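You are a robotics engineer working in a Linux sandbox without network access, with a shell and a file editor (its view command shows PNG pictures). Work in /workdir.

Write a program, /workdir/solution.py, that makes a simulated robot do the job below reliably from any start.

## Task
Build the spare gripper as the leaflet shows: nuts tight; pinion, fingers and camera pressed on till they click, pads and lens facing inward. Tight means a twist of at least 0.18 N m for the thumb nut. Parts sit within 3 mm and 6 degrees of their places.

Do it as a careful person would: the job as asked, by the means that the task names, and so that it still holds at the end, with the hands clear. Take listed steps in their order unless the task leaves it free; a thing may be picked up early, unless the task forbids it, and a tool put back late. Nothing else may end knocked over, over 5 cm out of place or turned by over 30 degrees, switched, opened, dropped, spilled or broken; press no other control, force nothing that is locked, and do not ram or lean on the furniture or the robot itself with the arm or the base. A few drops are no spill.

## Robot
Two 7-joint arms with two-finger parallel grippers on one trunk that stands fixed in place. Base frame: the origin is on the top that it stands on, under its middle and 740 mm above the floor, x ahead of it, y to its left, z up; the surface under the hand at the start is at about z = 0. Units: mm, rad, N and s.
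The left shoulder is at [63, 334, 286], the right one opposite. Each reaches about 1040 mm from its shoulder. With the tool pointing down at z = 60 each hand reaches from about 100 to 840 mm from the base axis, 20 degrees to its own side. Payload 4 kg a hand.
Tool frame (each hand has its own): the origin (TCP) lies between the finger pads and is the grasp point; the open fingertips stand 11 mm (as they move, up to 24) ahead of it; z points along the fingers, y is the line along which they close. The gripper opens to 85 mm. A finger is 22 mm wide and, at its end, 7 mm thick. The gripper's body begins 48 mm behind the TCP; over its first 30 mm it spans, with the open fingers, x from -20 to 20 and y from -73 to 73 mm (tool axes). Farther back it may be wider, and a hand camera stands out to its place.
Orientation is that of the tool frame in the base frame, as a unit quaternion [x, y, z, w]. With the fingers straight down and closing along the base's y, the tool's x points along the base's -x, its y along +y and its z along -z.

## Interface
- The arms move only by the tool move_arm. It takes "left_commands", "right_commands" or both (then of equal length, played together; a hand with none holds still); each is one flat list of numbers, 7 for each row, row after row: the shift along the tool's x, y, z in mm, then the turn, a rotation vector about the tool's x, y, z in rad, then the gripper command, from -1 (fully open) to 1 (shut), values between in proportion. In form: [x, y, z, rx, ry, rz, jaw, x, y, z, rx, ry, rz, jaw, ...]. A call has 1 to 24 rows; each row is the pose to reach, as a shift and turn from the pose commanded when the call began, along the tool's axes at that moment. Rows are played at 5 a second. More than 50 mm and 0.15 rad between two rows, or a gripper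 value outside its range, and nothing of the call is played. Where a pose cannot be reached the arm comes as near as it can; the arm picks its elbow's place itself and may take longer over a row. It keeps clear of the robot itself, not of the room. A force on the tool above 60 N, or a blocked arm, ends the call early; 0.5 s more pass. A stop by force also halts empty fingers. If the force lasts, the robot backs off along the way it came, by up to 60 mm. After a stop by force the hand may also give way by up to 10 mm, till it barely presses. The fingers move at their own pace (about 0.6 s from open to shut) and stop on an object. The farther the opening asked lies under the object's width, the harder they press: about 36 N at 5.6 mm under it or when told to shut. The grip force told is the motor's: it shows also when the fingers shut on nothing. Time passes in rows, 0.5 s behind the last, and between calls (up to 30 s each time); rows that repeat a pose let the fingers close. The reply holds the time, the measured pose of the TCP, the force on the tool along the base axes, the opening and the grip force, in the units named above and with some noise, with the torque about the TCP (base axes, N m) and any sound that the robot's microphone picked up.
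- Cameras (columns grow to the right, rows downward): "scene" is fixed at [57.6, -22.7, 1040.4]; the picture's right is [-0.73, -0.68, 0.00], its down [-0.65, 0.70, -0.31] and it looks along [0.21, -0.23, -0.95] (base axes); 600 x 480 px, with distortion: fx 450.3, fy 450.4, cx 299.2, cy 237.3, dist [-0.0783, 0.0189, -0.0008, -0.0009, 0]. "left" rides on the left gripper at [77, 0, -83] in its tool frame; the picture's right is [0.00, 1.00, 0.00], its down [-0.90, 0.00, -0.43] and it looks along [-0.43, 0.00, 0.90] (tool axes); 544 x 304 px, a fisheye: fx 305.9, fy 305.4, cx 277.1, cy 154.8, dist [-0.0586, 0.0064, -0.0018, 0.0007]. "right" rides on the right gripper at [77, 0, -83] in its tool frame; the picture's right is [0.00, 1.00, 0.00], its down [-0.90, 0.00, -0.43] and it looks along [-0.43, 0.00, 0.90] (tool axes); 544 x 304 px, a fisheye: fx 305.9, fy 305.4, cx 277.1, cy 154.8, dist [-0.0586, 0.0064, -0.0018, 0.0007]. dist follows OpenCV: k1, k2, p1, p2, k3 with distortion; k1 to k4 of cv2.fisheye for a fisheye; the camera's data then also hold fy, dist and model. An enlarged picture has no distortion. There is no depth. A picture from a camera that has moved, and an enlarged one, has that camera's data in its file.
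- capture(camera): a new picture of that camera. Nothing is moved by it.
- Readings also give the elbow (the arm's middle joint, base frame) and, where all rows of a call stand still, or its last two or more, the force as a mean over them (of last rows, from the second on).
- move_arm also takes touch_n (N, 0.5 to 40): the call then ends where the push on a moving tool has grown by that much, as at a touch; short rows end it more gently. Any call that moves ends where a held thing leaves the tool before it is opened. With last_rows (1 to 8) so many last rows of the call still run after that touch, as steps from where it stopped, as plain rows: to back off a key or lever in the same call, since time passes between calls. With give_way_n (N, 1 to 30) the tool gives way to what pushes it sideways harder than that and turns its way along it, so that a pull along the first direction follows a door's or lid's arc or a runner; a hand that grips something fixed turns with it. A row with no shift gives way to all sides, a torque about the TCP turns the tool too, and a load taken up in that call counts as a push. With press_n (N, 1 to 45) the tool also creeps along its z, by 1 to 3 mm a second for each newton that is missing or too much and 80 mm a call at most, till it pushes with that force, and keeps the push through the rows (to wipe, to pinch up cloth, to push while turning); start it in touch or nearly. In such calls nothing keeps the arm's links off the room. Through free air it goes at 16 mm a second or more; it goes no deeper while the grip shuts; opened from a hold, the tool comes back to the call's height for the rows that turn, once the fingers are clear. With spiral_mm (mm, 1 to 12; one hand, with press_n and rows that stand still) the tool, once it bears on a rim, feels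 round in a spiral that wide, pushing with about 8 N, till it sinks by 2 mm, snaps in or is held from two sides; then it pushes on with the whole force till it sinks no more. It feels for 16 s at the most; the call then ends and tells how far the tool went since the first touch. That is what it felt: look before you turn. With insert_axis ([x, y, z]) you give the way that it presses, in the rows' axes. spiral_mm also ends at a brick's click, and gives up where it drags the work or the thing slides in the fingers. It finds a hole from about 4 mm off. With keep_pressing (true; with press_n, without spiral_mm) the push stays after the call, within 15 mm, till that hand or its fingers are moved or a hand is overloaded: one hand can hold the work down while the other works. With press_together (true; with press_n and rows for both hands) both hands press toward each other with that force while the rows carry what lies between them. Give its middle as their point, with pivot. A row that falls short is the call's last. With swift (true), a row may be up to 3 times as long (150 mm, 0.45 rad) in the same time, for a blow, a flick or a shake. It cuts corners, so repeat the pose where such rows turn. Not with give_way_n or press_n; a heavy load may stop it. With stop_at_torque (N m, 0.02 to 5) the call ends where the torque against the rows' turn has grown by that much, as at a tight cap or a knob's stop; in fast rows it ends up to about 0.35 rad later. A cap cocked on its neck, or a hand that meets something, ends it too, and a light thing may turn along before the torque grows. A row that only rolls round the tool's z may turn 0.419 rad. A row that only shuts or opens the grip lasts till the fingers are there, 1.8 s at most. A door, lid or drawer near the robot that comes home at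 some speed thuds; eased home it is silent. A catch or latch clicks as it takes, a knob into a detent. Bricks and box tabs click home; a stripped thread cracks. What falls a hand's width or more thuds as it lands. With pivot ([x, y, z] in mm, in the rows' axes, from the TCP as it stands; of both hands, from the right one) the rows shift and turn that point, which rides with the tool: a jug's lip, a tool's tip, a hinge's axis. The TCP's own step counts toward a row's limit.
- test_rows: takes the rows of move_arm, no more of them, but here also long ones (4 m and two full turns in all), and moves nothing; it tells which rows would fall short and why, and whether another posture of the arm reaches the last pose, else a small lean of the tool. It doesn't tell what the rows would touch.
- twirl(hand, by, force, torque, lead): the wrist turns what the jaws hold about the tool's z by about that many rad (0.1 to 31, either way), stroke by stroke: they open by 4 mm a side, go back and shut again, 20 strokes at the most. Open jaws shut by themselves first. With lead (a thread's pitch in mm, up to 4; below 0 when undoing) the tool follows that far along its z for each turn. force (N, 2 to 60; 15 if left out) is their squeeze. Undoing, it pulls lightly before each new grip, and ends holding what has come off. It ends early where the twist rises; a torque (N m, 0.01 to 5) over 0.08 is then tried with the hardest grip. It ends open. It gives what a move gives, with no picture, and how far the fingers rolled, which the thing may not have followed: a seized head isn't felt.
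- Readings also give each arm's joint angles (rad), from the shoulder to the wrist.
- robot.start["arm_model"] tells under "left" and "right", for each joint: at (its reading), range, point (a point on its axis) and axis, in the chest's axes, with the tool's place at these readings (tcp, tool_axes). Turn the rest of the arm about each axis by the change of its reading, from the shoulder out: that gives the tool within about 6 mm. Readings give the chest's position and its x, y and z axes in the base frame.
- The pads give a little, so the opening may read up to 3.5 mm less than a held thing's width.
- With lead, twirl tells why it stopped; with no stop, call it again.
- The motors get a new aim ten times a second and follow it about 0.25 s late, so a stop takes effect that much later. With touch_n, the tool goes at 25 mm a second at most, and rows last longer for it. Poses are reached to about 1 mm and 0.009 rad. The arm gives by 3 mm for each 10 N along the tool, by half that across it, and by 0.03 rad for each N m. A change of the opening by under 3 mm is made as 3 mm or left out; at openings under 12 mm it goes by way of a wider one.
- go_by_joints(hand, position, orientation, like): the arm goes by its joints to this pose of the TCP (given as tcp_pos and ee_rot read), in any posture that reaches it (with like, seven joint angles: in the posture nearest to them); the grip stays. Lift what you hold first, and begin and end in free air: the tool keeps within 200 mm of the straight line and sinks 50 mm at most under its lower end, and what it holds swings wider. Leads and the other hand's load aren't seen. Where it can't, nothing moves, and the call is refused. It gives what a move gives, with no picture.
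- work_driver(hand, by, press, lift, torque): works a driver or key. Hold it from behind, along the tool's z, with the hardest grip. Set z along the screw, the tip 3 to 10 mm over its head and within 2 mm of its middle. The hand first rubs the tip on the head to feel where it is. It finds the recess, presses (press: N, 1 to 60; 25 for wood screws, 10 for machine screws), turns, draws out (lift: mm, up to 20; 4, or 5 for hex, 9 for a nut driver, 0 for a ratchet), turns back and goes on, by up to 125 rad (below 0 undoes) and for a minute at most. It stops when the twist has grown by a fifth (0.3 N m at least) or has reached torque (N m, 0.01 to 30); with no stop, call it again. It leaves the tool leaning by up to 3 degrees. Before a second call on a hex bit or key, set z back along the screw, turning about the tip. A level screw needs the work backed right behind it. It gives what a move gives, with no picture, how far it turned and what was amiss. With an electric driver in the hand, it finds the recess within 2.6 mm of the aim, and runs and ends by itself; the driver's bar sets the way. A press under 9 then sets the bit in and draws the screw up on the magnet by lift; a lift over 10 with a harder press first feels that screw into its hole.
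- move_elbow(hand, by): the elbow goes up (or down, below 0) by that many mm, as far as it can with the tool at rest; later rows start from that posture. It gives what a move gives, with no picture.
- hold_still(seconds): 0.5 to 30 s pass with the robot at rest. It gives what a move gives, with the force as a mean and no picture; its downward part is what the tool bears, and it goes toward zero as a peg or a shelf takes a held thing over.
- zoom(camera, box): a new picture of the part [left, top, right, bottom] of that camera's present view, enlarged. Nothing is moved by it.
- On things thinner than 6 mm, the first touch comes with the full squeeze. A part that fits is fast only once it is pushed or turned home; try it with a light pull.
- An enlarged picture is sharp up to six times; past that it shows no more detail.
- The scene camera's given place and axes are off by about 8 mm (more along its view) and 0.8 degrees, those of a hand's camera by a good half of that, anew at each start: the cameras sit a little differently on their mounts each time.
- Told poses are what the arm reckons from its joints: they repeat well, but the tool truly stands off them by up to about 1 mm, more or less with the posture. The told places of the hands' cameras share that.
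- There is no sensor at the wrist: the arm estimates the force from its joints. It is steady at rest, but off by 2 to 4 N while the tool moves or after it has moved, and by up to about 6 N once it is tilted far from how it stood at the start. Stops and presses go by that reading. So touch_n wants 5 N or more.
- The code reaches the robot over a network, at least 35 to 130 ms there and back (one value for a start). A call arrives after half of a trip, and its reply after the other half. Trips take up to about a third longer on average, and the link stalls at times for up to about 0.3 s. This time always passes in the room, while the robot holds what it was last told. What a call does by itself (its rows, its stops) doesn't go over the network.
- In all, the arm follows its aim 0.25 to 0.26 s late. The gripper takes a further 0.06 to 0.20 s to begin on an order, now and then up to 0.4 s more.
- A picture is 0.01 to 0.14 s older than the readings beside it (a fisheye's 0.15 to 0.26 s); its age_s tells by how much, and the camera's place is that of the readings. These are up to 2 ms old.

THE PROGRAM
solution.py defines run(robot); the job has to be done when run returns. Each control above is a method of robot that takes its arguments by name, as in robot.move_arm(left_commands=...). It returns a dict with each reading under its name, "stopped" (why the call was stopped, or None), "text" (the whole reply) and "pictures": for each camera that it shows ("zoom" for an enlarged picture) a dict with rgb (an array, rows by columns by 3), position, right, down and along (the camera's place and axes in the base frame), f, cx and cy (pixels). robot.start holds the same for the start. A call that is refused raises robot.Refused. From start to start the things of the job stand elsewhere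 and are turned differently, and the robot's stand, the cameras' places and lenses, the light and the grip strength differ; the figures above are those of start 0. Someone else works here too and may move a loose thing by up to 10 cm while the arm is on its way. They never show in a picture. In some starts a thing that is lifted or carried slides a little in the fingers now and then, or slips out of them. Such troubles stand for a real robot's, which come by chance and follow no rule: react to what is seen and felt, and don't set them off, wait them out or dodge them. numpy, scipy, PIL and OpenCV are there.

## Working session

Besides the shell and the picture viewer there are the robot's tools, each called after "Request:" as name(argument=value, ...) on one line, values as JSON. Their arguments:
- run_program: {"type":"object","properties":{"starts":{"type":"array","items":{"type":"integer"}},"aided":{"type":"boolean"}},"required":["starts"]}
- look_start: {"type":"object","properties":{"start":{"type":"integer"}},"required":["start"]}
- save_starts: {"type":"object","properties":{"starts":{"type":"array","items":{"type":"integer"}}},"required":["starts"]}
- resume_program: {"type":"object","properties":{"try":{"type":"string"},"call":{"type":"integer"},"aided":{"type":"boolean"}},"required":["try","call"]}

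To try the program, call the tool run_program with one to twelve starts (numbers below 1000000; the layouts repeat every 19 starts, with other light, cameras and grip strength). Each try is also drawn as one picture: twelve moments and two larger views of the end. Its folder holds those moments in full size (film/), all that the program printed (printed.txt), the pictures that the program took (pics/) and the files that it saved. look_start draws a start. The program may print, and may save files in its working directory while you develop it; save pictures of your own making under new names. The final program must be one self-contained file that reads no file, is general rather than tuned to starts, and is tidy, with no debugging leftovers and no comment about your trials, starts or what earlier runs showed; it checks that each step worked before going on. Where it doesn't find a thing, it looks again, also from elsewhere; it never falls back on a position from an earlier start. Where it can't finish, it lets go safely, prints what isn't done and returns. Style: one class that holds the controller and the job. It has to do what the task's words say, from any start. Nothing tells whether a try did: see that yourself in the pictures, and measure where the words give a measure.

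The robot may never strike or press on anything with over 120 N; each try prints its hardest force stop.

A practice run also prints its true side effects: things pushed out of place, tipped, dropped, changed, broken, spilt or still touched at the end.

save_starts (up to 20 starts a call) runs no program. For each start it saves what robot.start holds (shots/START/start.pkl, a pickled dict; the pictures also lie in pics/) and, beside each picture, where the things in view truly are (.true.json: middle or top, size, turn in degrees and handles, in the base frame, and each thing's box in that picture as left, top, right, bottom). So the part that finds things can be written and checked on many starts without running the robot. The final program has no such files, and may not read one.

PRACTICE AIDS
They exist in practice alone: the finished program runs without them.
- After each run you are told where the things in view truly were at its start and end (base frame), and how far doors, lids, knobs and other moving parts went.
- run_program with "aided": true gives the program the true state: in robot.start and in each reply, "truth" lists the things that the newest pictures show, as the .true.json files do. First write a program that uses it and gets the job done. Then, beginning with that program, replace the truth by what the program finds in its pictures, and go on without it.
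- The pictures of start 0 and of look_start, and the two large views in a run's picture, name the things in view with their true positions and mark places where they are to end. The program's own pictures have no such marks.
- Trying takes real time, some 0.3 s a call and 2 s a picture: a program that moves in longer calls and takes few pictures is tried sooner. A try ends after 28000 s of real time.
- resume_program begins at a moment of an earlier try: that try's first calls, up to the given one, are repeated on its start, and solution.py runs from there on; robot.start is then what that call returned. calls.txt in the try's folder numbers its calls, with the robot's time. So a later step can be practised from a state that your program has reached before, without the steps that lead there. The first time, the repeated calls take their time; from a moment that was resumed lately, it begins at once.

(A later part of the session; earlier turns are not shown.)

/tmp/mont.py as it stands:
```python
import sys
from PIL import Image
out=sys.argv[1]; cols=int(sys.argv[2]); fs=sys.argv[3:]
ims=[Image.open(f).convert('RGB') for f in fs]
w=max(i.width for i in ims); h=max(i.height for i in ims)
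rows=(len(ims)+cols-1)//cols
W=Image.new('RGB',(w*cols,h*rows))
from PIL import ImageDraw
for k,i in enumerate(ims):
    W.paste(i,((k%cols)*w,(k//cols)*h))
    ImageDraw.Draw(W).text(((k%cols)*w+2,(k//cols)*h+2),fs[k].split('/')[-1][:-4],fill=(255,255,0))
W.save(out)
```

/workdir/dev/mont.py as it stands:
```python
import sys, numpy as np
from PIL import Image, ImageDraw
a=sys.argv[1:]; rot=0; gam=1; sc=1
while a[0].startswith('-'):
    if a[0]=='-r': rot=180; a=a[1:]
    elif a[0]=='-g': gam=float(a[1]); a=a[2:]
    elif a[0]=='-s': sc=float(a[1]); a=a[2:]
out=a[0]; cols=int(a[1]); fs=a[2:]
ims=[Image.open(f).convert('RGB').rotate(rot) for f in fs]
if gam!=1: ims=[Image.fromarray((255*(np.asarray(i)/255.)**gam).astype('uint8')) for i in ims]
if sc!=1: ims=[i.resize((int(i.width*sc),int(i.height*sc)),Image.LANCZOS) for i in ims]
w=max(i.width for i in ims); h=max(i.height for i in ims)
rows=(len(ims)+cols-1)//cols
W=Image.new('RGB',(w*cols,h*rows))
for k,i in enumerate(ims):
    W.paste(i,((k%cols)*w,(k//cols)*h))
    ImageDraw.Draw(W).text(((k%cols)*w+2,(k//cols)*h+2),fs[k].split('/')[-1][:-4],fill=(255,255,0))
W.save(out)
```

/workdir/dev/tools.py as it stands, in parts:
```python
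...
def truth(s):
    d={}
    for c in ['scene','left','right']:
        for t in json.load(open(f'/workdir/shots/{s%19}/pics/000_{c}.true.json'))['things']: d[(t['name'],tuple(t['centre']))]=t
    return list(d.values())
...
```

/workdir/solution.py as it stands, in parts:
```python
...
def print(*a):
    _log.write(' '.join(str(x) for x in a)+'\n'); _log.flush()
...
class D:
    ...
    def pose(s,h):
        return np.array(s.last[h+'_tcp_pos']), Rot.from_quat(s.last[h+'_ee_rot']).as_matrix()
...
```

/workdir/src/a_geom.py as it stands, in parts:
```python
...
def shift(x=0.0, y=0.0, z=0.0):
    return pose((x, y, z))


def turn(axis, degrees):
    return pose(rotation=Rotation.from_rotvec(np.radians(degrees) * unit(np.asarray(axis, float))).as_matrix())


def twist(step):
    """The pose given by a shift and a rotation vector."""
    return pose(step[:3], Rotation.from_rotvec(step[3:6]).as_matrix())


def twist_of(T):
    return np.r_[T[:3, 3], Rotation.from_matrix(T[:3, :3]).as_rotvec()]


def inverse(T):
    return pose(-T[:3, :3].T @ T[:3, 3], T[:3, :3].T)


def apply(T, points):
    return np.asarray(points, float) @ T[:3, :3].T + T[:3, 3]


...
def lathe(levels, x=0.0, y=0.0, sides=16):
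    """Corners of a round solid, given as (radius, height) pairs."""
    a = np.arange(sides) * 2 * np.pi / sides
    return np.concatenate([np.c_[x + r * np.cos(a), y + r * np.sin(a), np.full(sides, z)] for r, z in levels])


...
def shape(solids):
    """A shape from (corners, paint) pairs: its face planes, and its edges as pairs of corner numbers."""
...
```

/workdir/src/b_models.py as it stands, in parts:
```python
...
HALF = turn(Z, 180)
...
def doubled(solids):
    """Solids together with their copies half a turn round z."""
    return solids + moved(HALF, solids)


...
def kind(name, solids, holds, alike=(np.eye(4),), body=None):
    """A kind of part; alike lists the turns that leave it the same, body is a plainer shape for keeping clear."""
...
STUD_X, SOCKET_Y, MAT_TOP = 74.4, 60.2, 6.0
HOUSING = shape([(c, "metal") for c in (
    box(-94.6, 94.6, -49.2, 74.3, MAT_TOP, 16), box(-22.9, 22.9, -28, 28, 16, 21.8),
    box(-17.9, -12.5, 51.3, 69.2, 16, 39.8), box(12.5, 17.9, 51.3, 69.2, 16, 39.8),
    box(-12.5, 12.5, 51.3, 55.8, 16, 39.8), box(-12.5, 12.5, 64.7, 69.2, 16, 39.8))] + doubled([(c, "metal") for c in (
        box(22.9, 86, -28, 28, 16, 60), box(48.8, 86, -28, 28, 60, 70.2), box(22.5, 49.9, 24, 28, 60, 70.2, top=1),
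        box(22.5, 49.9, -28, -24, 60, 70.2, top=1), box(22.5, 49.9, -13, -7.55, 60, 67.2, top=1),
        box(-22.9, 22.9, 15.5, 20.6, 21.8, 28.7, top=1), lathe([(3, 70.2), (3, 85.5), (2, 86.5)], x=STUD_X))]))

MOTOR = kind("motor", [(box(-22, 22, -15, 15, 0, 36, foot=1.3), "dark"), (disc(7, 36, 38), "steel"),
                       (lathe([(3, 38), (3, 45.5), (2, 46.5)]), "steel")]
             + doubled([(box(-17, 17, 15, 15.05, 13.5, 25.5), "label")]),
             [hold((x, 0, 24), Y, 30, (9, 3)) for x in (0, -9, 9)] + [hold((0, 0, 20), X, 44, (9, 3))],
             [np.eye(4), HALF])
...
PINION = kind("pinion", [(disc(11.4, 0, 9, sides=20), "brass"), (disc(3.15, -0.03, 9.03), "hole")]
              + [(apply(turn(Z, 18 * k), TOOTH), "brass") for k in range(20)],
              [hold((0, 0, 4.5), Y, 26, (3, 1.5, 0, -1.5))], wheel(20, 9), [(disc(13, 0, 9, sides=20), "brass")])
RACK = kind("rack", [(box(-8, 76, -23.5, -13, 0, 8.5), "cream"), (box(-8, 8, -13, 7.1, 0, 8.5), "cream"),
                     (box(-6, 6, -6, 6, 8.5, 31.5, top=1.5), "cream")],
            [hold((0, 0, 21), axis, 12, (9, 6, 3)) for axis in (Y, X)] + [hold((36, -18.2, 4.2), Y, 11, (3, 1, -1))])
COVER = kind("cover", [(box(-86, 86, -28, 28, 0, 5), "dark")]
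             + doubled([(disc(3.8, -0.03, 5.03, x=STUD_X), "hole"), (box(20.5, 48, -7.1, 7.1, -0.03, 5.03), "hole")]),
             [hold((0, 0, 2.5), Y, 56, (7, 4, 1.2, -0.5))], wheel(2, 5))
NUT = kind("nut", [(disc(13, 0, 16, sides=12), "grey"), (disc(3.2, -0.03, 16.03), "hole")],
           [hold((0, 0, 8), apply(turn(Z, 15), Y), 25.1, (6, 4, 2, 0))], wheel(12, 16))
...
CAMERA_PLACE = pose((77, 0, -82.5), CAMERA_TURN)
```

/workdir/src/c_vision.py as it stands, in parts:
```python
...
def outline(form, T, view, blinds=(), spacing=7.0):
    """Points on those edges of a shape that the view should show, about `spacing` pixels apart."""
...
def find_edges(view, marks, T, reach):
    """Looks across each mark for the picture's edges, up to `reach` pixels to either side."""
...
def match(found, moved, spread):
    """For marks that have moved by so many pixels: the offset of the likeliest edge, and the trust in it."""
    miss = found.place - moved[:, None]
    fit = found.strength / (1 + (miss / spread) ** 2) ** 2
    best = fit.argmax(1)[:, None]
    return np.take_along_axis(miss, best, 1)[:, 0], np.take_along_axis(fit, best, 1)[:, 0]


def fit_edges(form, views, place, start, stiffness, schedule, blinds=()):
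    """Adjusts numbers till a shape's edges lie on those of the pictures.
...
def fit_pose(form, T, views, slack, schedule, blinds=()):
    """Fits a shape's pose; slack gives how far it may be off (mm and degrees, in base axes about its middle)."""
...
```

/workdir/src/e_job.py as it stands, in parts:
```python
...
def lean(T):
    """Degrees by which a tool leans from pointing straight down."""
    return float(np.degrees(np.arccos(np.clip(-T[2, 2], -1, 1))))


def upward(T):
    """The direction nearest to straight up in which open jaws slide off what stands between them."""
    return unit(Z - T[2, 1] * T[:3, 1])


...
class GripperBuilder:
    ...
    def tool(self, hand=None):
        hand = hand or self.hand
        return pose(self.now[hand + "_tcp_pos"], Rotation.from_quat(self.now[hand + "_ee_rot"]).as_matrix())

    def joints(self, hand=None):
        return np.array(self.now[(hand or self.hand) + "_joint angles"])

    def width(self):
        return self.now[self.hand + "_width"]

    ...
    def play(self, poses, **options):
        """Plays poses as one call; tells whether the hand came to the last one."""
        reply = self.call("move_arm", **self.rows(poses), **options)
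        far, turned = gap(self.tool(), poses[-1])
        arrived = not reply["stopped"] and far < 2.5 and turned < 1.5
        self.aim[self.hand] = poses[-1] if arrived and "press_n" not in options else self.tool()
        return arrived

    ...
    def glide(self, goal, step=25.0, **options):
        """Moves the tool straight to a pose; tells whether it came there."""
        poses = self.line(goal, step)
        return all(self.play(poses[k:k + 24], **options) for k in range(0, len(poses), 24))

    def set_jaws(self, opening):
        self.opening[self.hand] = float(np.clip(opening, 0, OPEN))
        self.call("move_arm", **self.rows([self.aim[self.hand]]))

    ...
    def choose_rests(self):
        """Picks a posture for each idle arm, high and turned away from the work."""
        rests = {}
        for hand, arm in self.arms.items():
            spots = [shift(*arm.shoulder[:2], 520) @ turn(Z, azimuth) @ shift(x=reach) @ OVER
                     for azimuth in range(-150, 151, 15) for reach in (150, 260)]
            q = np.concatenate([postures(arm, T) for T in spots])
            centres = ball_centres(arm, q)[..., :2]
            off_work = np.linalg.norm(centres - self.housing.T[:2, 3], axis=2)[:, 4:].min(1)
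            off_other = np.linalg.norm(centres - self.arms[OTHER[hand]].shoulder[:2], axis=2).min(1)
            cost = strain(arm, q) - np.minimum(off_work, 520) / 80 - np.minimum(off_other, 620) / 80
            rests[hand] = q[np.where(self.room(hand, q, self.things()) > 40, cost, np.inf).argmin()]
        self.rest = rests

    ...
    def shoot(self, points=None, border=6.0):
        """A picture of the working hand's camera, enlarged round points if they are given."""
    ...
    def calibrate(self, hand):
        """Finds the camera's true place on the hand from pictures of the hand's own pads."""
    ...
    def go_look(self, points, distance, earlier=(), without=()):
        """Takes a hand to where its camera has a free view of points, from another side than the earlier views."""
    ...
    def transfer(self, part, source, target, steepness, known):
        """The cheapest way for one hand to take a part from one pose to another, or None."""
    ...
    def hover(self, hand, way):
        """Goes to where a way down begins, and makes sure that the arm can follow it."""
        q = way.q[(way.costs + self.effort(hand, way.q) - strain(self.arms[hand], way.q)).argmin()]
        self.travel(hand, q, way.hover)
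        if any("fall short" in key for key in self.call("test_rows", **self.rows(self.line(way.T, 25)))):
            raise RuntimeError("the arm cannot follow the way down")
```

```bash
cd /workdir && cat > src/f_work.py <<'E'
    # ------------------------------------------------------------ measuring

    def refine(self, thing, views, slack, schedule):
        """A thing's pose as pictures show it, and the share of its edges that they bear out."""
        look = thing.kind.look if hasattr(thing, "kind") else thing.form
        blinds = self.blinds(thing)
        if self.load and self.load.part is not thing:
            blinds.append((self.load.part.form, self.tool() @ inverse(self.load.grip)))
        return fit_pose(look, thing.T, views, slack, schedule, blinds)

    def inspect(self, part):
        """Looks at a loose part from two sides."""
        views = []
        for _ in range(2):
            points = apply(part.T, part.form.corners)
            self.go_look(points, 190 + part.form.radius, views, (part,))
            self.call("hold_still", seconds=0.5)
            views.append(self.shoot(points, 25))
        return views

    def sight_housing(self):
        """Shifts the fixed things to where the camera sees the housing from here, and returns the picture."""
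        view = self.shoot()
        T, share = self.refine(self.housing, [view], [2, 2, 2, 0.15, 0.15, 0.4], (3, 2, 1, 0.7, 0.5))
        return view, T @ inverse(self.housing.T), share

    def measure_load(self):
        """Measures how the part lies between the jaws."""
        part, grip = self.load.part, self.load.grip
        view = self.shoot(apply(self.tool() @ inverse(grip), part.form.corners), 10)
        centre = shift(z=tip(view.width) - 8)
        axis = np.abs(grip[2, :3]) if len(part.kind.alike) > 4 else np.zeros(3)
        slack = np.r_[2.5, 0.2, 2.5, np.radians(np.maximum([0.5, 5, 0.5], 8 * axis))]

        def place(step, _):
            return view.tool @ centre @ twist(step) @ inverse(centre) @ inverse(grip), view.T

        step, share, _ = fit_edges(part.kind.look, [view], place, np.zeros(6), 1 / slack ** 2, (4, 2, 1, 0.5, 0.3, 0.2))
        self.load.grip = inverse(place(step, view)[0]) @ view.tool
        return view, step, share

    # ------------------------------------------------------------ taking and putting

    def take(self, part, plan):
        self.hover(plan.hand, plan.take)
        self.set_jaws(plan.grip.width + 12)
        view = self.shoot(apply(part.T, part.form.corners), 15)
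        T, share = self.refine(part, [view], [1.5, 1.5, 0.7, 1, 1, 1.5], (3, 1.5, 0.8, 0.5, 0.3))
        if share < 0.5:
            raise RuntimeError(f"the {part.kind.name} is not where it was")
        part.T = T @ plan.take.same
        goal = part.T @ plan.grip.T
        self.glide(shift(*20 * upward(goal)) @ goal)
        if not self.glide(goal, 5, touch_n=12):
            raise RuntimeError(f"the hand met something on its way down to the {part.kind.name}")
        grip = inverse(part.T) @ self.tool()
        self.set_jaws(0)
        if not -4 < self.width() - plan.grip.width < 2:
            raise RuntimeError(f"the jaws missed the {part.kind.name}")
        grip = plan.grip.T @ pose(twist_of(inverse(plan.grip.T) @ grip)[:3] * [1, 0, 1])
        self.load = Record(part=part, grip=grip, width=self.width())
        self.glide(plan.take.hover, 15)

    def let_go(self, spread=7):
        part = self.load.part
        part.T = self.tool() @ inverse(self.load.grip)
        self.set_jaws(self.load.width + 1.5 + spread)
        self.load = None

E
cat > dev/devrun.py <<'E'

import time, pickle, os, traceback
np.set_printoptions(precision=2, suppress=True, linewidth=220)
_log = open('log.txt', 'w')
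def log(*a):
    _log.write(' '.join(('%.2f' % x) if isinstance(x, float) else str(x) for x in a) + '\n'); _log.flush()
NAMES = {'servo motor':'motor','brass pinion':'pinion','toothed rack':'rack','slotted cover':'cover','thumb nut':'nut','gripper finger':'finger','camera bracket':'bracket','wrist camera':'camera'}
def tw(T): 
    s = twist_of(T); return np.r_[s[:3], np.degrees(s[3:])]
def draw(view, items, name):
    im = (255 * (view.rgb / 255.) ** .7).astype('uint8')
    for form, T in items:
        m = outline(form, T, view, spacing=4)
        if not len(m.points): continue
        f = find_edges(view, m, T, 4); miss, tr = match(f, np.zeros(len(m.points)), 2.0)
        for p, t in zip(f.pixels, tr):
            q = np.round(p).astype(int); im[q[1], q[0]:q[0] + 2] = (0, 255, 0) if t > .35 else (255, 0, 0)
    cv2.imwrite(name + '.jpg', im[..., ::-1])
SKIP = ('time:', 'left_', 'right_', 'chest ', 'left joints allow', 'right joints allow')
class Dev(GripperBuilder):
    n = 0; pic = 0
    def call(self, control, **a):
        self.n += 1
        try: r = super().call(control, **a)
        except RuntimeError as e: log('  #%d' % self.n, e); raise
        h = a.get('hand', self.hand)
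        extra = ' | '.join(l for l in r['text'].split('\n') if l.strip() and not l.startswith(SKIP))
        opts = {k: v for k, v in a.items() if not k.endswith('commands') and k not in ('hand', 'position', 'orientation', 'like', 'camera', 'box')}
        if control not in ('zoom', 'capture'):
            Tl = self.tool(h); P = (inverse(self.housing.T) @ Tl if self.housing else Tl)[:3, 3]
            log('  #%d' % self.n, self.now['time'], control[:5], h[0], opts or '', P, 'lean %.0f' % lean(Tl), 'F', self.now[h + '_force'], 'M', self.now[h + '_wrist_torque'], 'w', self.now[h + '_width'], np.round(self.joints(h), 2) if control in ('go_by_joints',) or VERBOSE else '', extra[:400])
        return r
    def refine(self, thing, views, slack, schedule):
        T, share = super().refine(thing, views, slack, schedule)
        nm = thing.kind.name if hasattr(thing, 'kind') else 'housing'; self.pic += 1
        log('fit', self.pic, nm, 'share', share, 'change', tw(inverse(thing.T) @ T))
        for i, v in enumerate(views): draw(v, [(thing.kind.look if hasattr(thing, 'kind') else thing.form, T)], 'f%03d_%d_%s' % (self.pic, i, nm))
        return T, share
    def measure_load(self):
        r = super().measure_load(); view, step, share = r; self.pic += 1
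        log('load', self.pic, 'share', share, step[:3], np.degrees(step[3:]))
        draw(view, [(self.load.part.kind.look, view.tool @ inverse(self.load.grip))], 'f%03d_load' % self.pic)
        return r
    def travel(self, hand, goal, T=None):
        t = time.time(); super().travel(hand, goal, T)
    def set_world(self, H):
        self.housing = Record(form=HOUSING, T=H)
        self.fixed = [self.housing] + [Record(form=f, T=H) for f in BENCH]
    def truth_survey(self, TR):
        b = [t for t in TR if t['name'] == 'camera bracket'][0]
        self.set_world(shift(b['centre'][0], b['centre'][1], 0) @ turn(Z, b['yaw']) @ shift(-240, -20.5, 0))
        for t in TR:
            T = shift(*t['centre']) @ turn(Z, t['yaw'])
            if t['name'] == 'gripper leaflet': self.fixed.append(Record(form=LEAFLET, T=T @ shift(z=-133)))
            if t['name'] in NAMES:
                k = KINDS[NAMES[t['name']]]
                ts = [np.eye(4)] if t['tilt'] < 3 else [turn(X, t['tilt']), turn(X, -t['tilt'])] if k is FINGER else [turn([np.cos(a), np.sin(a), 0], t['tilt']) for a in np.radians(np.arange(0, 360, 45))]
                G = [T @ x @ shift(*-k.form.middle) for x in ts]
                self.parts.append(Record(kind=k, form=k.form, T=G[0], guesses=G, placed=False))
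                if k is COVER: self.fixed.append(Record(form=shape([(box(-70, 70, -28, 28, -12, -0.5), 'rail')]), T=G[0]))
    def locate(self, part):
        views = self.inspect(part)
        fits = [fit_pose(part.kind.look, G, views, [3, 3, 2, 6, 6, 6], (4, 3, 2, 1, .6), self.blinds(part)) for G in part.guesses]
        part.T = max(fits, key=lambda f: f[1])[0]
        part.T, share = self.refine(part, views, [2, 2, 2, 5, 5, 5], (1, .6, .4)); part.guesses = [part.T]
    def save(self, name):
        d = {k: v for k, v in vars(self).items() if k not in ('robot', 'now')}
        d['now'] = {k: v for k, v in self.now.items() if k not in ('pictures', 'truth')}
        pickle.dump(d, open(name + '.pkl', 'wb')); log('SAVED', name, 'call', self.n)
def restore(robot, path):
    b = Dev.__new__(Dev); vars(b).update(pickle.load(open(path, 'rb'))); b.robot = robot
    for p in b.parts: p.kind = KINDS[p.kind.name]
    return b
VERBOSE = False
E
cat > dev/build.py <<'E'
import sys,glob
s=''.join(open(f).read().rstrip('\n')+('\n\n' if 'e_job' in f or '/f_' in f or '/g_' in f else '\n\n\n') for f in sorted(glob.glob('/workdir/src/*.py')))
for f in sys.argv[1:]: s+='\n'+open('/workdir/dev/'+f).read()
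open('/workdir/solution.py','w').write(s.rstrip('\n')+'\n'); compile(s,'solution.py','exec')
E
cat > dev/x1.py <<'E'
def run(robot):
    b = Dev(robot); t0 = time.time()
    log(os.getcwd(), os.path.exists('/workdir/shots'), os.cpu_count())
    try:
        import json
        TR = {}
        for t in robot.start['truth'] if isinstance(robot.start['truth'], list) else sum([v['things'] if isinstance(v, dict) else v for v in robot.start['truth'].values()], []): TR[(t['name'], tuple(t['centre']))] = t
        b.truth_survey(list(TR.values())); log([p.kind.name for p in b.parts])
        for h in HANDS: log('calib', b.calibrate(h), tw(inverse(CAMERA_PLACE) @ b.mount[h]))
        b.choose_rests(); log(b.rest)
        views = []
        for i in range(2):
            P = apply(b.housing.T, HOUSING.corners); b.go_look(P, 300, views, (b.housing,)); b.call('hold_still', seconds=0.5); views.append(b.shoot(P))
        b.housing.T, _ = b.refine(b.housing, views, [3, 3, 2, .1, .1, 1], (4, 2, 1, .6))
        part = [p for p in b.parts if p.kind is MOTOR][0]
        b.locate(part); t = time.time()
        plan = b.transfer(part, part.T, b.housing.T @ shift(z=22), 0.08, {}); log('plan', plan.cost, plan.hand, time.time() - t)
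        b.take(part, plan)
        b.hover(plan.hand, plan.put); b.call('hold_still', seconds=0.5)
        b.measure_load(); view, D, share = b.sight_housing()
        b.plan = plan; b.D = D; b.save('s1')
        goal = D @ plan.target @ plan.put.same @ b.load.grip
        b.glide(shift(z=52) @ goal); b.glide(shift(z=-2) @ goal, 5, touch_n=10)
        log('left', tw(inverse(goal) @ b.tool()))
        b.let_go(); b.glide(plan.put.hover); b.call('hold_still', seconds=0.5)
        view, D, share = b.sight_housing(); v = b.shoot(apply(part.T, part.form.corners))
        part.T, _ = b.refine(part, [v], [2, 2, 2, 2, 2, 2], (3, 2, 1, .5, .3)); log('seated', tw(inverse(D @ b.housing.T) @ part.T))
        b.save('s2')
    except Exception: log(traceback.format_exc())
    log('real', time.time() - t0, time.process_time())
E
python dev/build.py devrun.py x1.py; python -c "
import sys; sys.path.insert(0,'dev')
from tools import *
for s in (1,8,14,16): print(s,len([t for t in truth(s) if t['name'] in ['servo motor','toothed rack','slotted cover','camera bracket','thumb nut','gripper finger','brass pinion','wrist camera','gripper leaflet']]),[ (t['name'][-5:],t['tilt']) for t in truth(s) if t['tilt']>2])"
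```

```text
1 12 [(' rack', 5), ('inger', 92), ('b nut', 4), ('inger', 92), ('board', 90)]
8 12 [('inger', 92), ('b nut', 40), ('inger', 92), ('inion', 27)]
14 12 [('inger', 92), ('inger', 89)]
16 12 [('inger', 98), ('inger', 92)]
```

Request:
run_program(starts=[1], aided=true)

```text
start 1: the program ran to its end; ended at 16 s after 20 calls; force stops 0; side effects: none; picture: runs/008_start1/film.png
truly, at the start (base frame, mm): servo motor middle [459.0, 106.0, 23.0], turned 30.0 degrees; toothed rack middle [406.0, -91.0, 20.0], turned -168.0 degrees; toothed rack middle [153.0, 181.0, 22.0], turned 135.0 degrees; slotted cover middle [337.0, -260.0, 21.0], turned -90.0 degrees; camera bracket middle [257.0, -310.0, 47.0], turned -90.0 degrees; thumb nut middle [418.0, 213.0, 8.0], turned -100.0 degrees; gripper finger middle [127.0, -128.0, 10.0], turned 131.0 degrees; thumb nut middle [275.0, 229.0, 8.0], turned -124.0 degrees; gripper finger middle [470.0, -200.0, 10.0], turned -169.0 degrees; brass pinion middle [363.0, 92.0, 11.0], turned 161.0 degrees; wrist camera middle [261.0, -240.0, 21.0], turned -129.0 degrees; gripper leaflet middle [650.0, -180.0, 133.0], turned -98.0 degrees; small peg board middle [262.0, 291.0, 79.0], turned 180.0 degrees; gripper housing middle [249.0, -70.0, 47.0], turned -90.0 degrees
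truly, at the end (base frame, mm): servo motor middle [459.0, 106.0, 23.0], turned 30.0 degrees; toothed rack middle [406.0, -91.0, 20.0], turned -168.0 degrees; toothed rack middle [153.0, 181.0, 22.0], turned 135.0 degrees; slotted cover middle [337.0, -260.0, 21.0], turned -90.0 degrees; camera bracket middle [257.0, -310.0, 47.0], turned -90.0 degrees; thumb nut middle [418.0, 213.0, 8.0], turned -100.0 degrees; gripper finger middle [127.0, -128.0, 10.0], turned 131.0 degrees; thumb nut middle [275.0, 229.0, 8.0], turned -124.0 degrees; gripper finger middle [470.0, -200.0, 10.0], turned -169.0 degrees; brass pinion middle [363.0, 92.0, 11.0], turned 161.0 degrees; wrist camera middle [261.0, -240.0, 21.0], turned -129.0 degrees; gripper leaflet middle [650.0, -180.0, 133.0], turned -98.0 degrees; small peg board middle [262.0, 291.0, 79.0], turned 180.0 degrees; gripper housing middle [249.0, -70.0, 47.0], turned -90.0 degrees
```

```bash
cd /workdir && ls runs/008_start1; cut -c1-260 runs/008_start1/log.txt | tail -40
```

```text
calls.txt
film
film.png
log.txt
pics
printed.txt
solution.py
/workdir/runs/008_start1 True 2
['motor', 'rack', 'rack', 'cover', 'bracket', 'nut', 'finger', 'nut', 'finger', 'pinion', 'camera']
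  #1 1.20 move_ l  [-146.6  301.1  296. ] lean 0 F [0.0, 0.0, 0.1] M [0.0, 0.0, 0.0] w 24.40  
  #2 2.30 hold_ l {'seconds': 0.5} [-146.6  301.1  296. ] lean 0 F [0.1, 0.1, 0.1] M [-0.01, 0.02, 0.01] w 24.40  
  #4 3.60 move_ l  [-146.6  301.1  296. ] lean 0 F [0.0, 0.0, 0.0] M [-0.01, 0.0, 0.0] w 55.70  
  #5 4.70 hold_ l {'seconds': 0.5} [-146.6  301.1  296. ] lean 0 F [0.1, 0.0, 0.0] M [0.01, 0.01, 0.0] w 55.70  
  #7 6.00 move_ l  [-146.6  301.1  296. ] lean 0 F [0.1, 0.1, 0.0] M [-0.01, 0.0, 0.0] w 85.30  
  #8 7.20 hold_ l {'seconds': 0.5} [-146.6  301.1  296. ] lean 0 F [0.1, 0.1, 0.0] M [-0.01, 0.01, -0.01] w 85.30  
calib 0.81 [ 0.45  1.2   1.53 -0.07 -0.02  0.07]
  #11 9.40 move_ r  [366.  209.5 330.5] lean 0 F [0.1, -0.1, 0.0] M [0.01, 0.0, -0.01] w 25.50  
  #12 10.50 hold_ r {'seconds': 0.5} [366.  209.5 330.5] lean 0 F [0.1, -0.1, 0.0] M [0.01, 0.01, -0.01] w 25.50  
  #14 11.80 move_ r  [366.  209.5 330.5] lean 0 F [0.1, -0.1, 0.0] M [0.0, 0.01, -0.01] w 55.70  
  #15 12.90 hold_ r {'seconds': 0.5} [366.  209.5 330.5] lean 0 F [0.1, -0.2, 0.0] M [0.01, 0.0, -0.01] w 55.70  
  #17 14.20 move_ r  [366.  209.5 330.5] lean 0 F [0.1, -0.2, 0.0] M [-0.01, 0.02, -0.01] w 85.30  
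  #18 15.30 hold_ r {'seconds': 0.5} [366.  209.5 330.4] lean 0 F [0.2, -0.2, 0.0] M [0.0, 0.01, -0.01] w 85.30  
calib 0.82 [-2.19 -2.21 -1.01  0.27 -0.13 -0.16]
Traceback (most recent call last):
  File "solution.py", line 1036, in run
    b.choose_rests(); log(b.rest)
    ~~~~~~~~~~~~~~^^
  File "solution.py", line 735, in choose_rests
    rests[hand] = q[np.where(self.room(hand, q, self.things()) > 40, cost, np.inf).argmin()]
                    ~~~~~~~~~~~~~~~~~~~~~~~~~~~~~~~~~~~~~~~~~~~~~~~~~~~~~~~~~~~~~~~~~~~~~^^
ValueError: attempt to get argmin of an empty sequence

real 13.01 2.21
```

```bash
cd /workdir && sed -i 's/shift(\*arm.shoulder\[:2\], 520)/shift(*arm.shoulder[:2], 420)/; s/for reach in (150, 260)/for reach in (210, 300)/' src/e_job.py && python dev/build.py devrun.py x1.py; wc -l src/*.py solution.py
```

```text
   157 src/a_geom.py
   113 src/b_models.py
   159 src/c_vision.py
    94 src/d_arm.py
   358 src/e_job.py
    69 src/f_work.py
  1056 solution.py
  2006 total
```

Request:
run_program(starts=[1], aided=true)

```text
start 1: the program ran to its end; ended at 68 s after 53 calls; force stops 0; side effects: none; picture: runs/009_start1/film.png
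truly, at the start (base frame, mm): servo motor middle [459.0, 106.0, 23.0], turned 30.0 degrees; toothed rack middle [406.0, -91.0, 20.0], turned -168.0 degrees; toothed rack middle [153.0, 181.0, 22.0], turned 135.0 degrees; slotted cover middle [337.0, -260.0, 21.0], turned -90.0 degrees; camera bracket middle [257.0, -310.0, 47.0], turned -90.0 degrees; thumb nut middle [418.0, 213.0, 8.0], turned -100.0 degrees; gripper finger middle [127.0, -128.0, 10.0], turned 131.0 degrees; thumb nut middle [275.0, 229.0, 8.0], turned -124.0 degrees; gripper finger middle [470.0, -200.0, 10.0], turned -169.0 degrees; brass pinion middle [363.0, 92.0, 11.0], turned 161.0 degrees; wrist camera middle [261.0, -240.0, 21.0], turned -129.0 degrees; gripper leaflet middle [650.0, -180.0, 133.0], turned -98.0 degrees; small peg board middle [262.0, 291.0, 79.0], turned 180.0 degrees; gripper housing middle [249.0, -70.0, 47.0], turned -90.0 degrees
truly, at the end (base frame, mm): servo motor middle [237.0, -70.0, 47.0], turned 90.0 degrees; toothed rack middle [406.0, -91.0, 20.0], turned -168.0 degrees; toothed rack middle [153.0, 181.0, 22.0], turned 135.0 degrees; slotted cover middle [337.0, -260.0, 21.0], turned -90.0 degrees; camera bracket middle [257.0, -310.0, 47.0], turned -90.0 degrees; thumb nut middle [418.0, 213.0, 8.0], turned -100.0 degrees; gripper finger middle [127.0, -128.0, 10.0], turned 131.0 degrees; thumb nut middle [275.0, 229.0, 8.0], turned -124.0 degrees; gripper finger middle [470.0, -200.0, 10.0], turned -169.0 degrees; brass pinion middle [363.0, 92.0, 11.0], turned 161.0 degrees; wrist camera middle [261.0, -240.0, 21.0], turned -129.0 degrees; gripper housing middle [249.0, -70.0, 47.0], turned -90.0 degrees; small peg board middle [262.0, 291.0,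 79.0], turned 180.0 degrees; stand foot middle [246.0, 550.0, 21.0], turned -90.0 degrees; hexagon plug middle [211.0, 398.0, 18.0], turned -90.0 degrees; hexagon plug middle [301.0, 398.0, 18.0], turned -90.0 degrees
```

```bash
cd /workdir && cut -c1-300 runs/009_start1/log.txt | tail -n +16
```

```text
calib 0.82 [-2.19 -2.21 -1.01  0.26 -0.13 -0.16]
{'left': array([ 0.13, -0.34,  0.56,  1.72,  0.18,  1.72, -0.35]), 'right': array([ 1.67, -0.56, -1.1 ,  1.51, -0.52,  1.87,  0.8 ])}
  #21 25.80 go_by l  [-548.5  -28.1  419.9] lean 0 F [-2.1, -0.4, 1.3] M [0.24, -0.41, 0.09] w 85.30 [ 0.13 -0.34  0.56  1.72  0.18  1.72 -0.36] 
  #22 29.50 go_by r  [-36.5  91.5 233.9] lean 30 F [-0.7, -0.8, 0.1] M [0.15, -0.31, 0.12] w 85.30 [ 0.84  0.66  0.02  1.28 -0.01  1.72 -1.92] 
  #23 30.60 hold_ r {'seconds': 0.5} [-35.6  92.1 233.9] lean 30 F [-1.8, -1.4, -0.3] M [0.17, -0.4, 0.15] w 85.30  
  #25 34.50 go_by r  [-55.3 -66.1 233.8] lean 30 F [1.3, -0.3, 0.5] M [0.18, -0.01, 0.08] w 85.30 [ 1.64  0.24 -0.05  1.98  0.55  1.16 -0.97] 
  #26 35.60 hold_ r {'seconds': 0.5} [-55.  -65.7 233.5] lean 30 F [1.6, -0.7, 0.2] M [0.2, 0.01, 0.1] w 85.30  
fit 1 housing share 0.69 change [ 0.05  0.14  1.84  0.    0.05 -0.05]
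  #28 38.00 go_by r  [-199.21  168.7   143.39] lean 29 F [1.0, -1.1, 0.8] M [0.18, -0.19, 0.13] w 85.30 [ 1.19  0.72  0.01  1.49  0.63  0.94 -0.57] 
  #29 39.10 hold_ r {'seconds': 0.5} [-199.31  168.    143.19] lean 30 F [0.5, -0.6, 0.7] M [0.18, -0.22, 0.14] w 85.30  
  #31 42.20 go_by r  [-170.47  232.82  157.21] lean 0 F [-1.0, -1.5, -0.4] M [0.39, -0.3, -0.04] w 85.30 [ 0.81  0.8   0.01  1.14 -0.01  1.21 -1.33] 
  #32 43.30 hold_ r {'seconds': 0.5} [-170.87  232.42  157.41] lean 0 F [-0.7, -0.4, -0.1] M [0.25, -0.25, -0.03] w 85.30  
fit 2 motor share 0.76 change [-0.02  0.03 -0.07  0.05  0.03 -0.01]
plan 0.81 right 0.34
  #34 47.60 go_by r  [-176.41  222.01   92.01] lean 0 F [-1.0, -0.1, 0.0] M [0.03, -0.32, 0.13] w 85.30 [ 0.83  0.86 -0.01  1.23  0.02  1.05 -0.32] 
  #35 47.60 test_ r  [-176.41  222.01   92.01] lean 0 F [-1.0, -0.1, 0.0] M [0.03, -0.32, 0.13] w 85.30  every row is in reach
  #36 49.40 move_ r  [-176.21  221.41   91.91] lean 0 F [0.0, -0.9, 1.2] M [0.16, -0.23, 0.14] w 42.30  
fit 3 motor share 0.78 change [-0.21 -0.08 -0.47  0.33 -0.38 -0.28]
  #38 50.60 move_ r  [-176.38  221.51   56.01] lean 0 F [0.7, 0.5, -0.9] M [0.09, -0.04, 0.11] w 42.30  
  #39 52.20 move_ r {'touch_n': 12} [-175.77  221.21   35.61] lean 0 F [-0.7, -1.2, -0.4] M [0.32, -0.29, 0.16] w 42.00  
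  #40 53.90 move_ r  [-175.77  221.31   36.31] lean 1 F [0.5, 0.1, 1.7] M [0.01, -0.17, 0.16] w 29.90  
  #41 55.30 move_ r  [-176.61  221.51   91.21] lean 1 F [-1.5, -1.1, 0.0] M [0.3, -0.45, 0.23] w 29.90  
  #42 58.70 go_by r  [  0.04   0.16 135.56] lean 0 F [-0.6, -1.0, -0.6] M [0.25, -0.22, 0.14] w 29.90 [ 0.93  0.28 -0.05  2.18  0.03  0.69  0.57] 
  #43 58.70 test_ r  [  0.04   0.16 135.56] lean 0 F [-0.6, -1.0, -0.6] M [0.25, -0.22, 0.14] w 29.90  every row is in reach
  #44 59.90 hold_ r {'seconds': 0.5} [  0.04   0.26 135.36] lean 0 F [-0.6, -1.0, -0.8] M [0.26, -0.22, 0.13] w 29.90  
load 4 share 0.62 [-0.73  0.14  1.25] [ 0.12 -1.46  0.04]
fit 5 housing share 0.79 change [ 0.08 -0.47  0.39 -0.06 -0.   -0.09]
SAVED s1 call 46
  #47 61.00 move_ r  [  0.36  -0.54 114.06] lean 1 F [-0.1, -0.8, 0.1] M [0.2, -0.19, 0.22] w 29.90  
  #48 63.80 move_ r {'touch_n': 10} [ 1.1  -0.34 60.67] lean 1 F [-0.4, -3.7, 3.3] M [-0.01, -0.36, 0.09] w 29.90  
left [-1.04  0.25  1.01 -0.1  -0.21  0.22]
  #49 65.20 move_ r  [ 1.   -0.24 60.57] lean 1 F [-0.8, -0.2, 0.0] M [0.16, -0.34, 0.09] w 39.10  
  #50 66.80 move_ r  [ -0.06   0.36 135.76] lean 0 F [0.2, -0.8, 1.0] M [0.2, -0.12, 0.06] w 39.10  
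  #51 67.90 hold_ r {'seconds': 0.5} [  0.04   0.16 135.46] lean 0 F [0.2, -0.8, 1.0] M [0.2, -0.13, 0.06] w 39.10  
fit 6 housing share 0.76 change [ 0.   -0.53  0.19 -0.07  0.03 -0.03]
fit 7 motor share 0.88 change [-0.31 -0.4   0.29 -0.22 -0.25  0.25]
seated [ 0.92 -0.03 21.45 -0.12 -0.49 -0.03]
SAVED s2 call 53
real 44.79 4.22
```

```bash
cd /workdir/runs/009_start1 && python ../../dev/mont.py -r /tmp/a.png 3 f001_0*.jpg f003*.jpg f004*.jpg f005*.jpg f006*.jpg f007*.jpg
```

```text
(no output)
```

View /tmp/a.png

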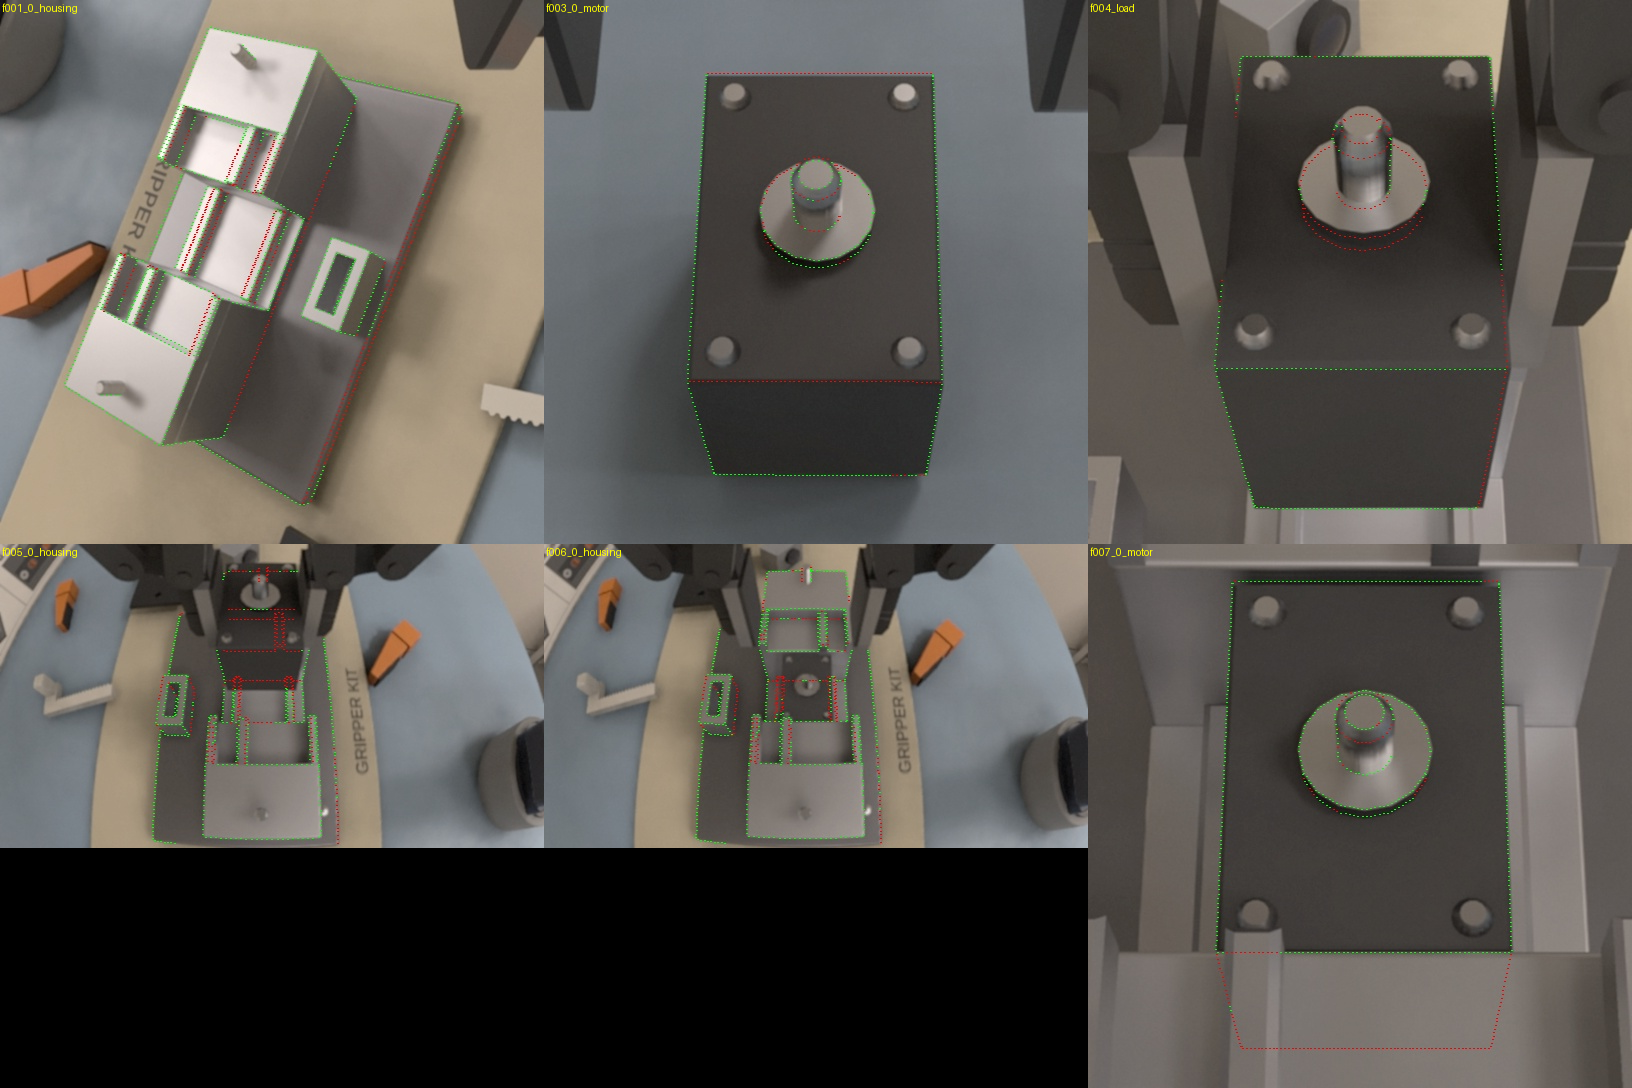

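```bash
cd /workdir && python - <<'E'
s=open('src/b_models.py').read()
a=s.index('HOUSING = shape('); b=s.index('MOTOR = kind(')
s=s[:a]+'''HOUSING = shape([(c, "metal") for c in (
    box(-94.6, 94.6, -49.2, 74.3, MAT_TOP, 18), box(-22.9, 22.9, -28, 28, 18, 23.8),
    box(-17.9, -12.5, 51.3, 69.2, 18, 41.8), box(12.5, 17.9, 51.3, 69.2, 18, 41.8),
    box(-12.5, 12.5, 51.3, 55.8, 18, 41.8), box(-12.5, 12.5, 64.7, 69.2, 18, 41.8))] + doubled([(c, "metal") for c in (
        box(22.9, 86, -28, 28, 18, 62), box(48.8, 86, -28, 28, 62, 72.2), box(22.5, 49.9, 24, 28, 62, 72.2, top=1),
        box(22.5, 49.9, -28, -24, 62, 72.2, top=1), box(22.5, 49.9, -13, -7.55, 62, 69.2, top=1),
        box(-22.9, 22.9, 15.5, 20.6, 23.8, 30.7, top=1), lathe([(3, 72.2), (3, 86.5), (2, 87.5)], x=STUD_X))]))

'''+s[b:]
open('src/b_models.py','w').write(s)
s=open('dev/devrun.py').read()
s=s.replace("def draw(view, items, name):","def draw(view, items, name, blinds=()):\n    pickle.dump(({k: v for k, v in vars(view).items() if k not in ('image', 'blinds')}, items[0][1]), open(name + '.view', 'wb'))").replace("outline(form, T, view, spacing=4)","outline(form, T, view, blinds, spacing=4)")
s=s.replace("'f%03d_%d_%s' % (self.pic, i, nm))","'f%03d_%d_%s' % (self.pic, i, nm), self.blinds(thing) + ([(self.load.part.form, self.tool() @ inverse(self.load.grip))] if self.load else []))")
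s=s.replace("'f%03d_load' % self.pic","'f%03d_load_%s' % (self.pic, self.load.part.kind.name)")
s=s.replace("    def save(self, name):",'''    def begin(b):
        TR = {(t['name'], tuple(t['centre'])): t for t in b.robot.start['truth']}
        b.truth_survey(list(TR.values())); log([p.kind.name for p in b.parts])
        for h in HANDS: log('calib', b.calibrate(h), tw(inverse(CAMERA_PLACE) @ b.mount[h]))
        b.choose_rests()
        views = []
        for i in range(2):
            P = apply(b.housing.T, HOUSING.corners); b.go_look(P, 300, views, (b.housing,)); b.call('hold_still', seconds=0.5); views.append(b.shoot(P))
        b.housing.T, _ = b.refine(b.housing, views, [3, 3, 2, .1, .1, 1], (4, 2, 1, .6))
    def fetch(b, k, seat, steep=0.08):
        log('=====', k.name)
        part = [p for p in b.parts if p.kind is k and not p.placed][0]
        b.locate(part); t = time.time()
        plan = b.transfer(part, part.T, b.housing.T @ seat, steep, {}); log('plan', plan.cost, plan.hand, lean(plan.take.T), lean(plan.put.T), time.time() - t)
        b.take(part, plan)
        b.hover(plan.hand, plan.put); b.call('hold_still', seconds=0.5)
        b.measure_load(); view, b.D, share = b.sight_housing()
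        b.plan = plan; b.part = part; b.goal = b.D @ plan.target @ plan.put.same @ b.load.grip
    def lower(b, entry, touch=10):
        b.glide(shift(z=entry + 4) @ b.goal); b.glide(shift(z=-2) @ b.goal, 5, touch_n=touch); b.left()
    def left(b): log('left', (inverse(b.housing.T) @ b.tool())[:3, 3] - (inverse(b.housing.T) @ b.goal)[:3, 3])
    def press(b, n, rows=8, **kw):
        b.play([b.aim[b.hand]] * rows, press_n=n, insert_axis=(-b.tool()[2, :3]).tolist(), **kw); b.left()
    def finish(b):
        part = b.part
        if b.load: b.let_go()
        b.glide(b.plan.put.hover); b.call('hold_still', seconds=0.5); part.placed = True
        view, D, share = b.sight_housing(); v = b.shoot(apply(part.T, part.form.corners))
        part.T, _ = b.refine(part, [v], [1.5, 1.5, 1.5, 1, 1, 2], (3, 2, 1, .5, .3)); part.T = inverse(D) @ part.T; log('seated', tw(inverse(b.housing.T) @ part.T))
    def save(self, name):''')
s+='''
def run(robot):
    t0 = time.time()
    try: main(robot)
    except Exception: log(traceback.format_exc())
    log('real', time.time() - t0, time.process_time())
'''
open('dev/devrun.py','w').write(s)
E
cat > dev/x1.py <<'E'
def main(robot):
    b = Dev(robot); b.begin()
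    b.fetch(MOTOR, shift(z=24)); b.lower(46); b.finish(); b.save('s1')
    b.fetch(PINION, inverse(b.housing.T) @ b.part.T @ shift(z=38)); b.save('s2'); b.lower(9); b.press(10); b.press(20); b.press(32); b.finish(); b.save('s3')
    for T in (np.eye(4), HALF):
        b.fetch(RACK, T @ shift(-34, 0, 62)); b.lower(11); b.finish()
    b.save('s4')
    b.fetch(COVER, shift(z=72.2)); b.lower(22); b.finish(); b.save('s5')
    b.fetch(NUT, shift(STUD_X, 0, 77.2)); b.save('s6'); b.lower(11, 6); b.save('s7')
E
python dev/build.py devrun.py x1.py
```

```text
(no output)
```

Request:
run_program(starts=[1], aided=true)

```text
start 1: the program ran to its end; ended at 229 s after 182 calls; force stops 0; side effects: g nut0 is still touched; picture: runs/010_start1/film.png
truly, at the start (base frame, mm): servo motor middle [459.0, 106.0, 23.0], turned 30.0 degrees; toothed rack middle [406.0, -91.0, 20.0], turned -168.0 degrees; toothed rack middle [153.0, 181.0, 22.0], turned 135.0 degrees; slotted cover middle [337.0, -260.0, 21.0], turned -90.0 degrees; camera bracket middle [257.0, -310.0, 47.0], turned -90.0 degrees; thumb nut middle [418.0, 213.0, 8.0], turned -100.0 degrees; gripper finger middle [127.0, -128.0, 10.0], turned 131.0 degrees; thumb nut middle [275.0, 229.0, 8.0], turned -124.0 degrees; gripper finger middle [470.0, -200.0, 10.0], turned -169.0 degrees; brass pinion middle [363.0, 92.0, 11.0], turned 161.0 degrees; wrist camera middle [261.0, -240.0, 21.0], turned -129.0 degrees; gripper leaflet middle [650.0, -180.0, 133.0], turned -98.0 degrees; small peg board middle [262.0, 291.0, 79.0], turned 180.0 degrees; gripper housing middle [249.0, -70.0, 47.0], turned -90.0 degrees
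truly, at the end (base frame, mm): servo motor middle [237.0, -70.0, 47.0], turned 90.0 degrees; toothed rack middle [228.0, -69.0, 78.0], turned -90.0 degrees; toothed rack middle [245.0, -68.0, 78.0], turned 90.0 degrees; slotted cover middle [236.0, -69.0, 75.0], turned -90.0 degrees; camera bracket middle [257.0, -310.0, 47.0], turned -90.0 degrees; thumb nut middle [237.0, -144.0, 91.0], turned -90.0 degrees; gripper finger middle [127.0, -128.0, 10.0], turned 131.0 degrees; thumb nut middle [275.0, 229.0, 8.0], turned -124.0 degrees; gripper finger middle [470.0, -200.0, 10.0], turned -169.0 degrees; brass pinion middle [237.0, -70.0, 68.0], turned 171.0 degrees; wrist camera middle [261.0, -240.0, 21.0], turned -129.0 degrees; gripper housing middle [249.0, -70.0, 47.0], turned -90.0 degrees; small peg board middle [262.0, 291.0, 79.0], turned 180.0 degrees; stand foot middle [246.0, 550.0, 21.0], turned -90.0 degrees; gripper leaflet middle [650.0, -180.0, 133.0], turned -98.0 degrees; hexagon plug middle [211.0, 398.0, 18.0], turned -90.0 degrees
```

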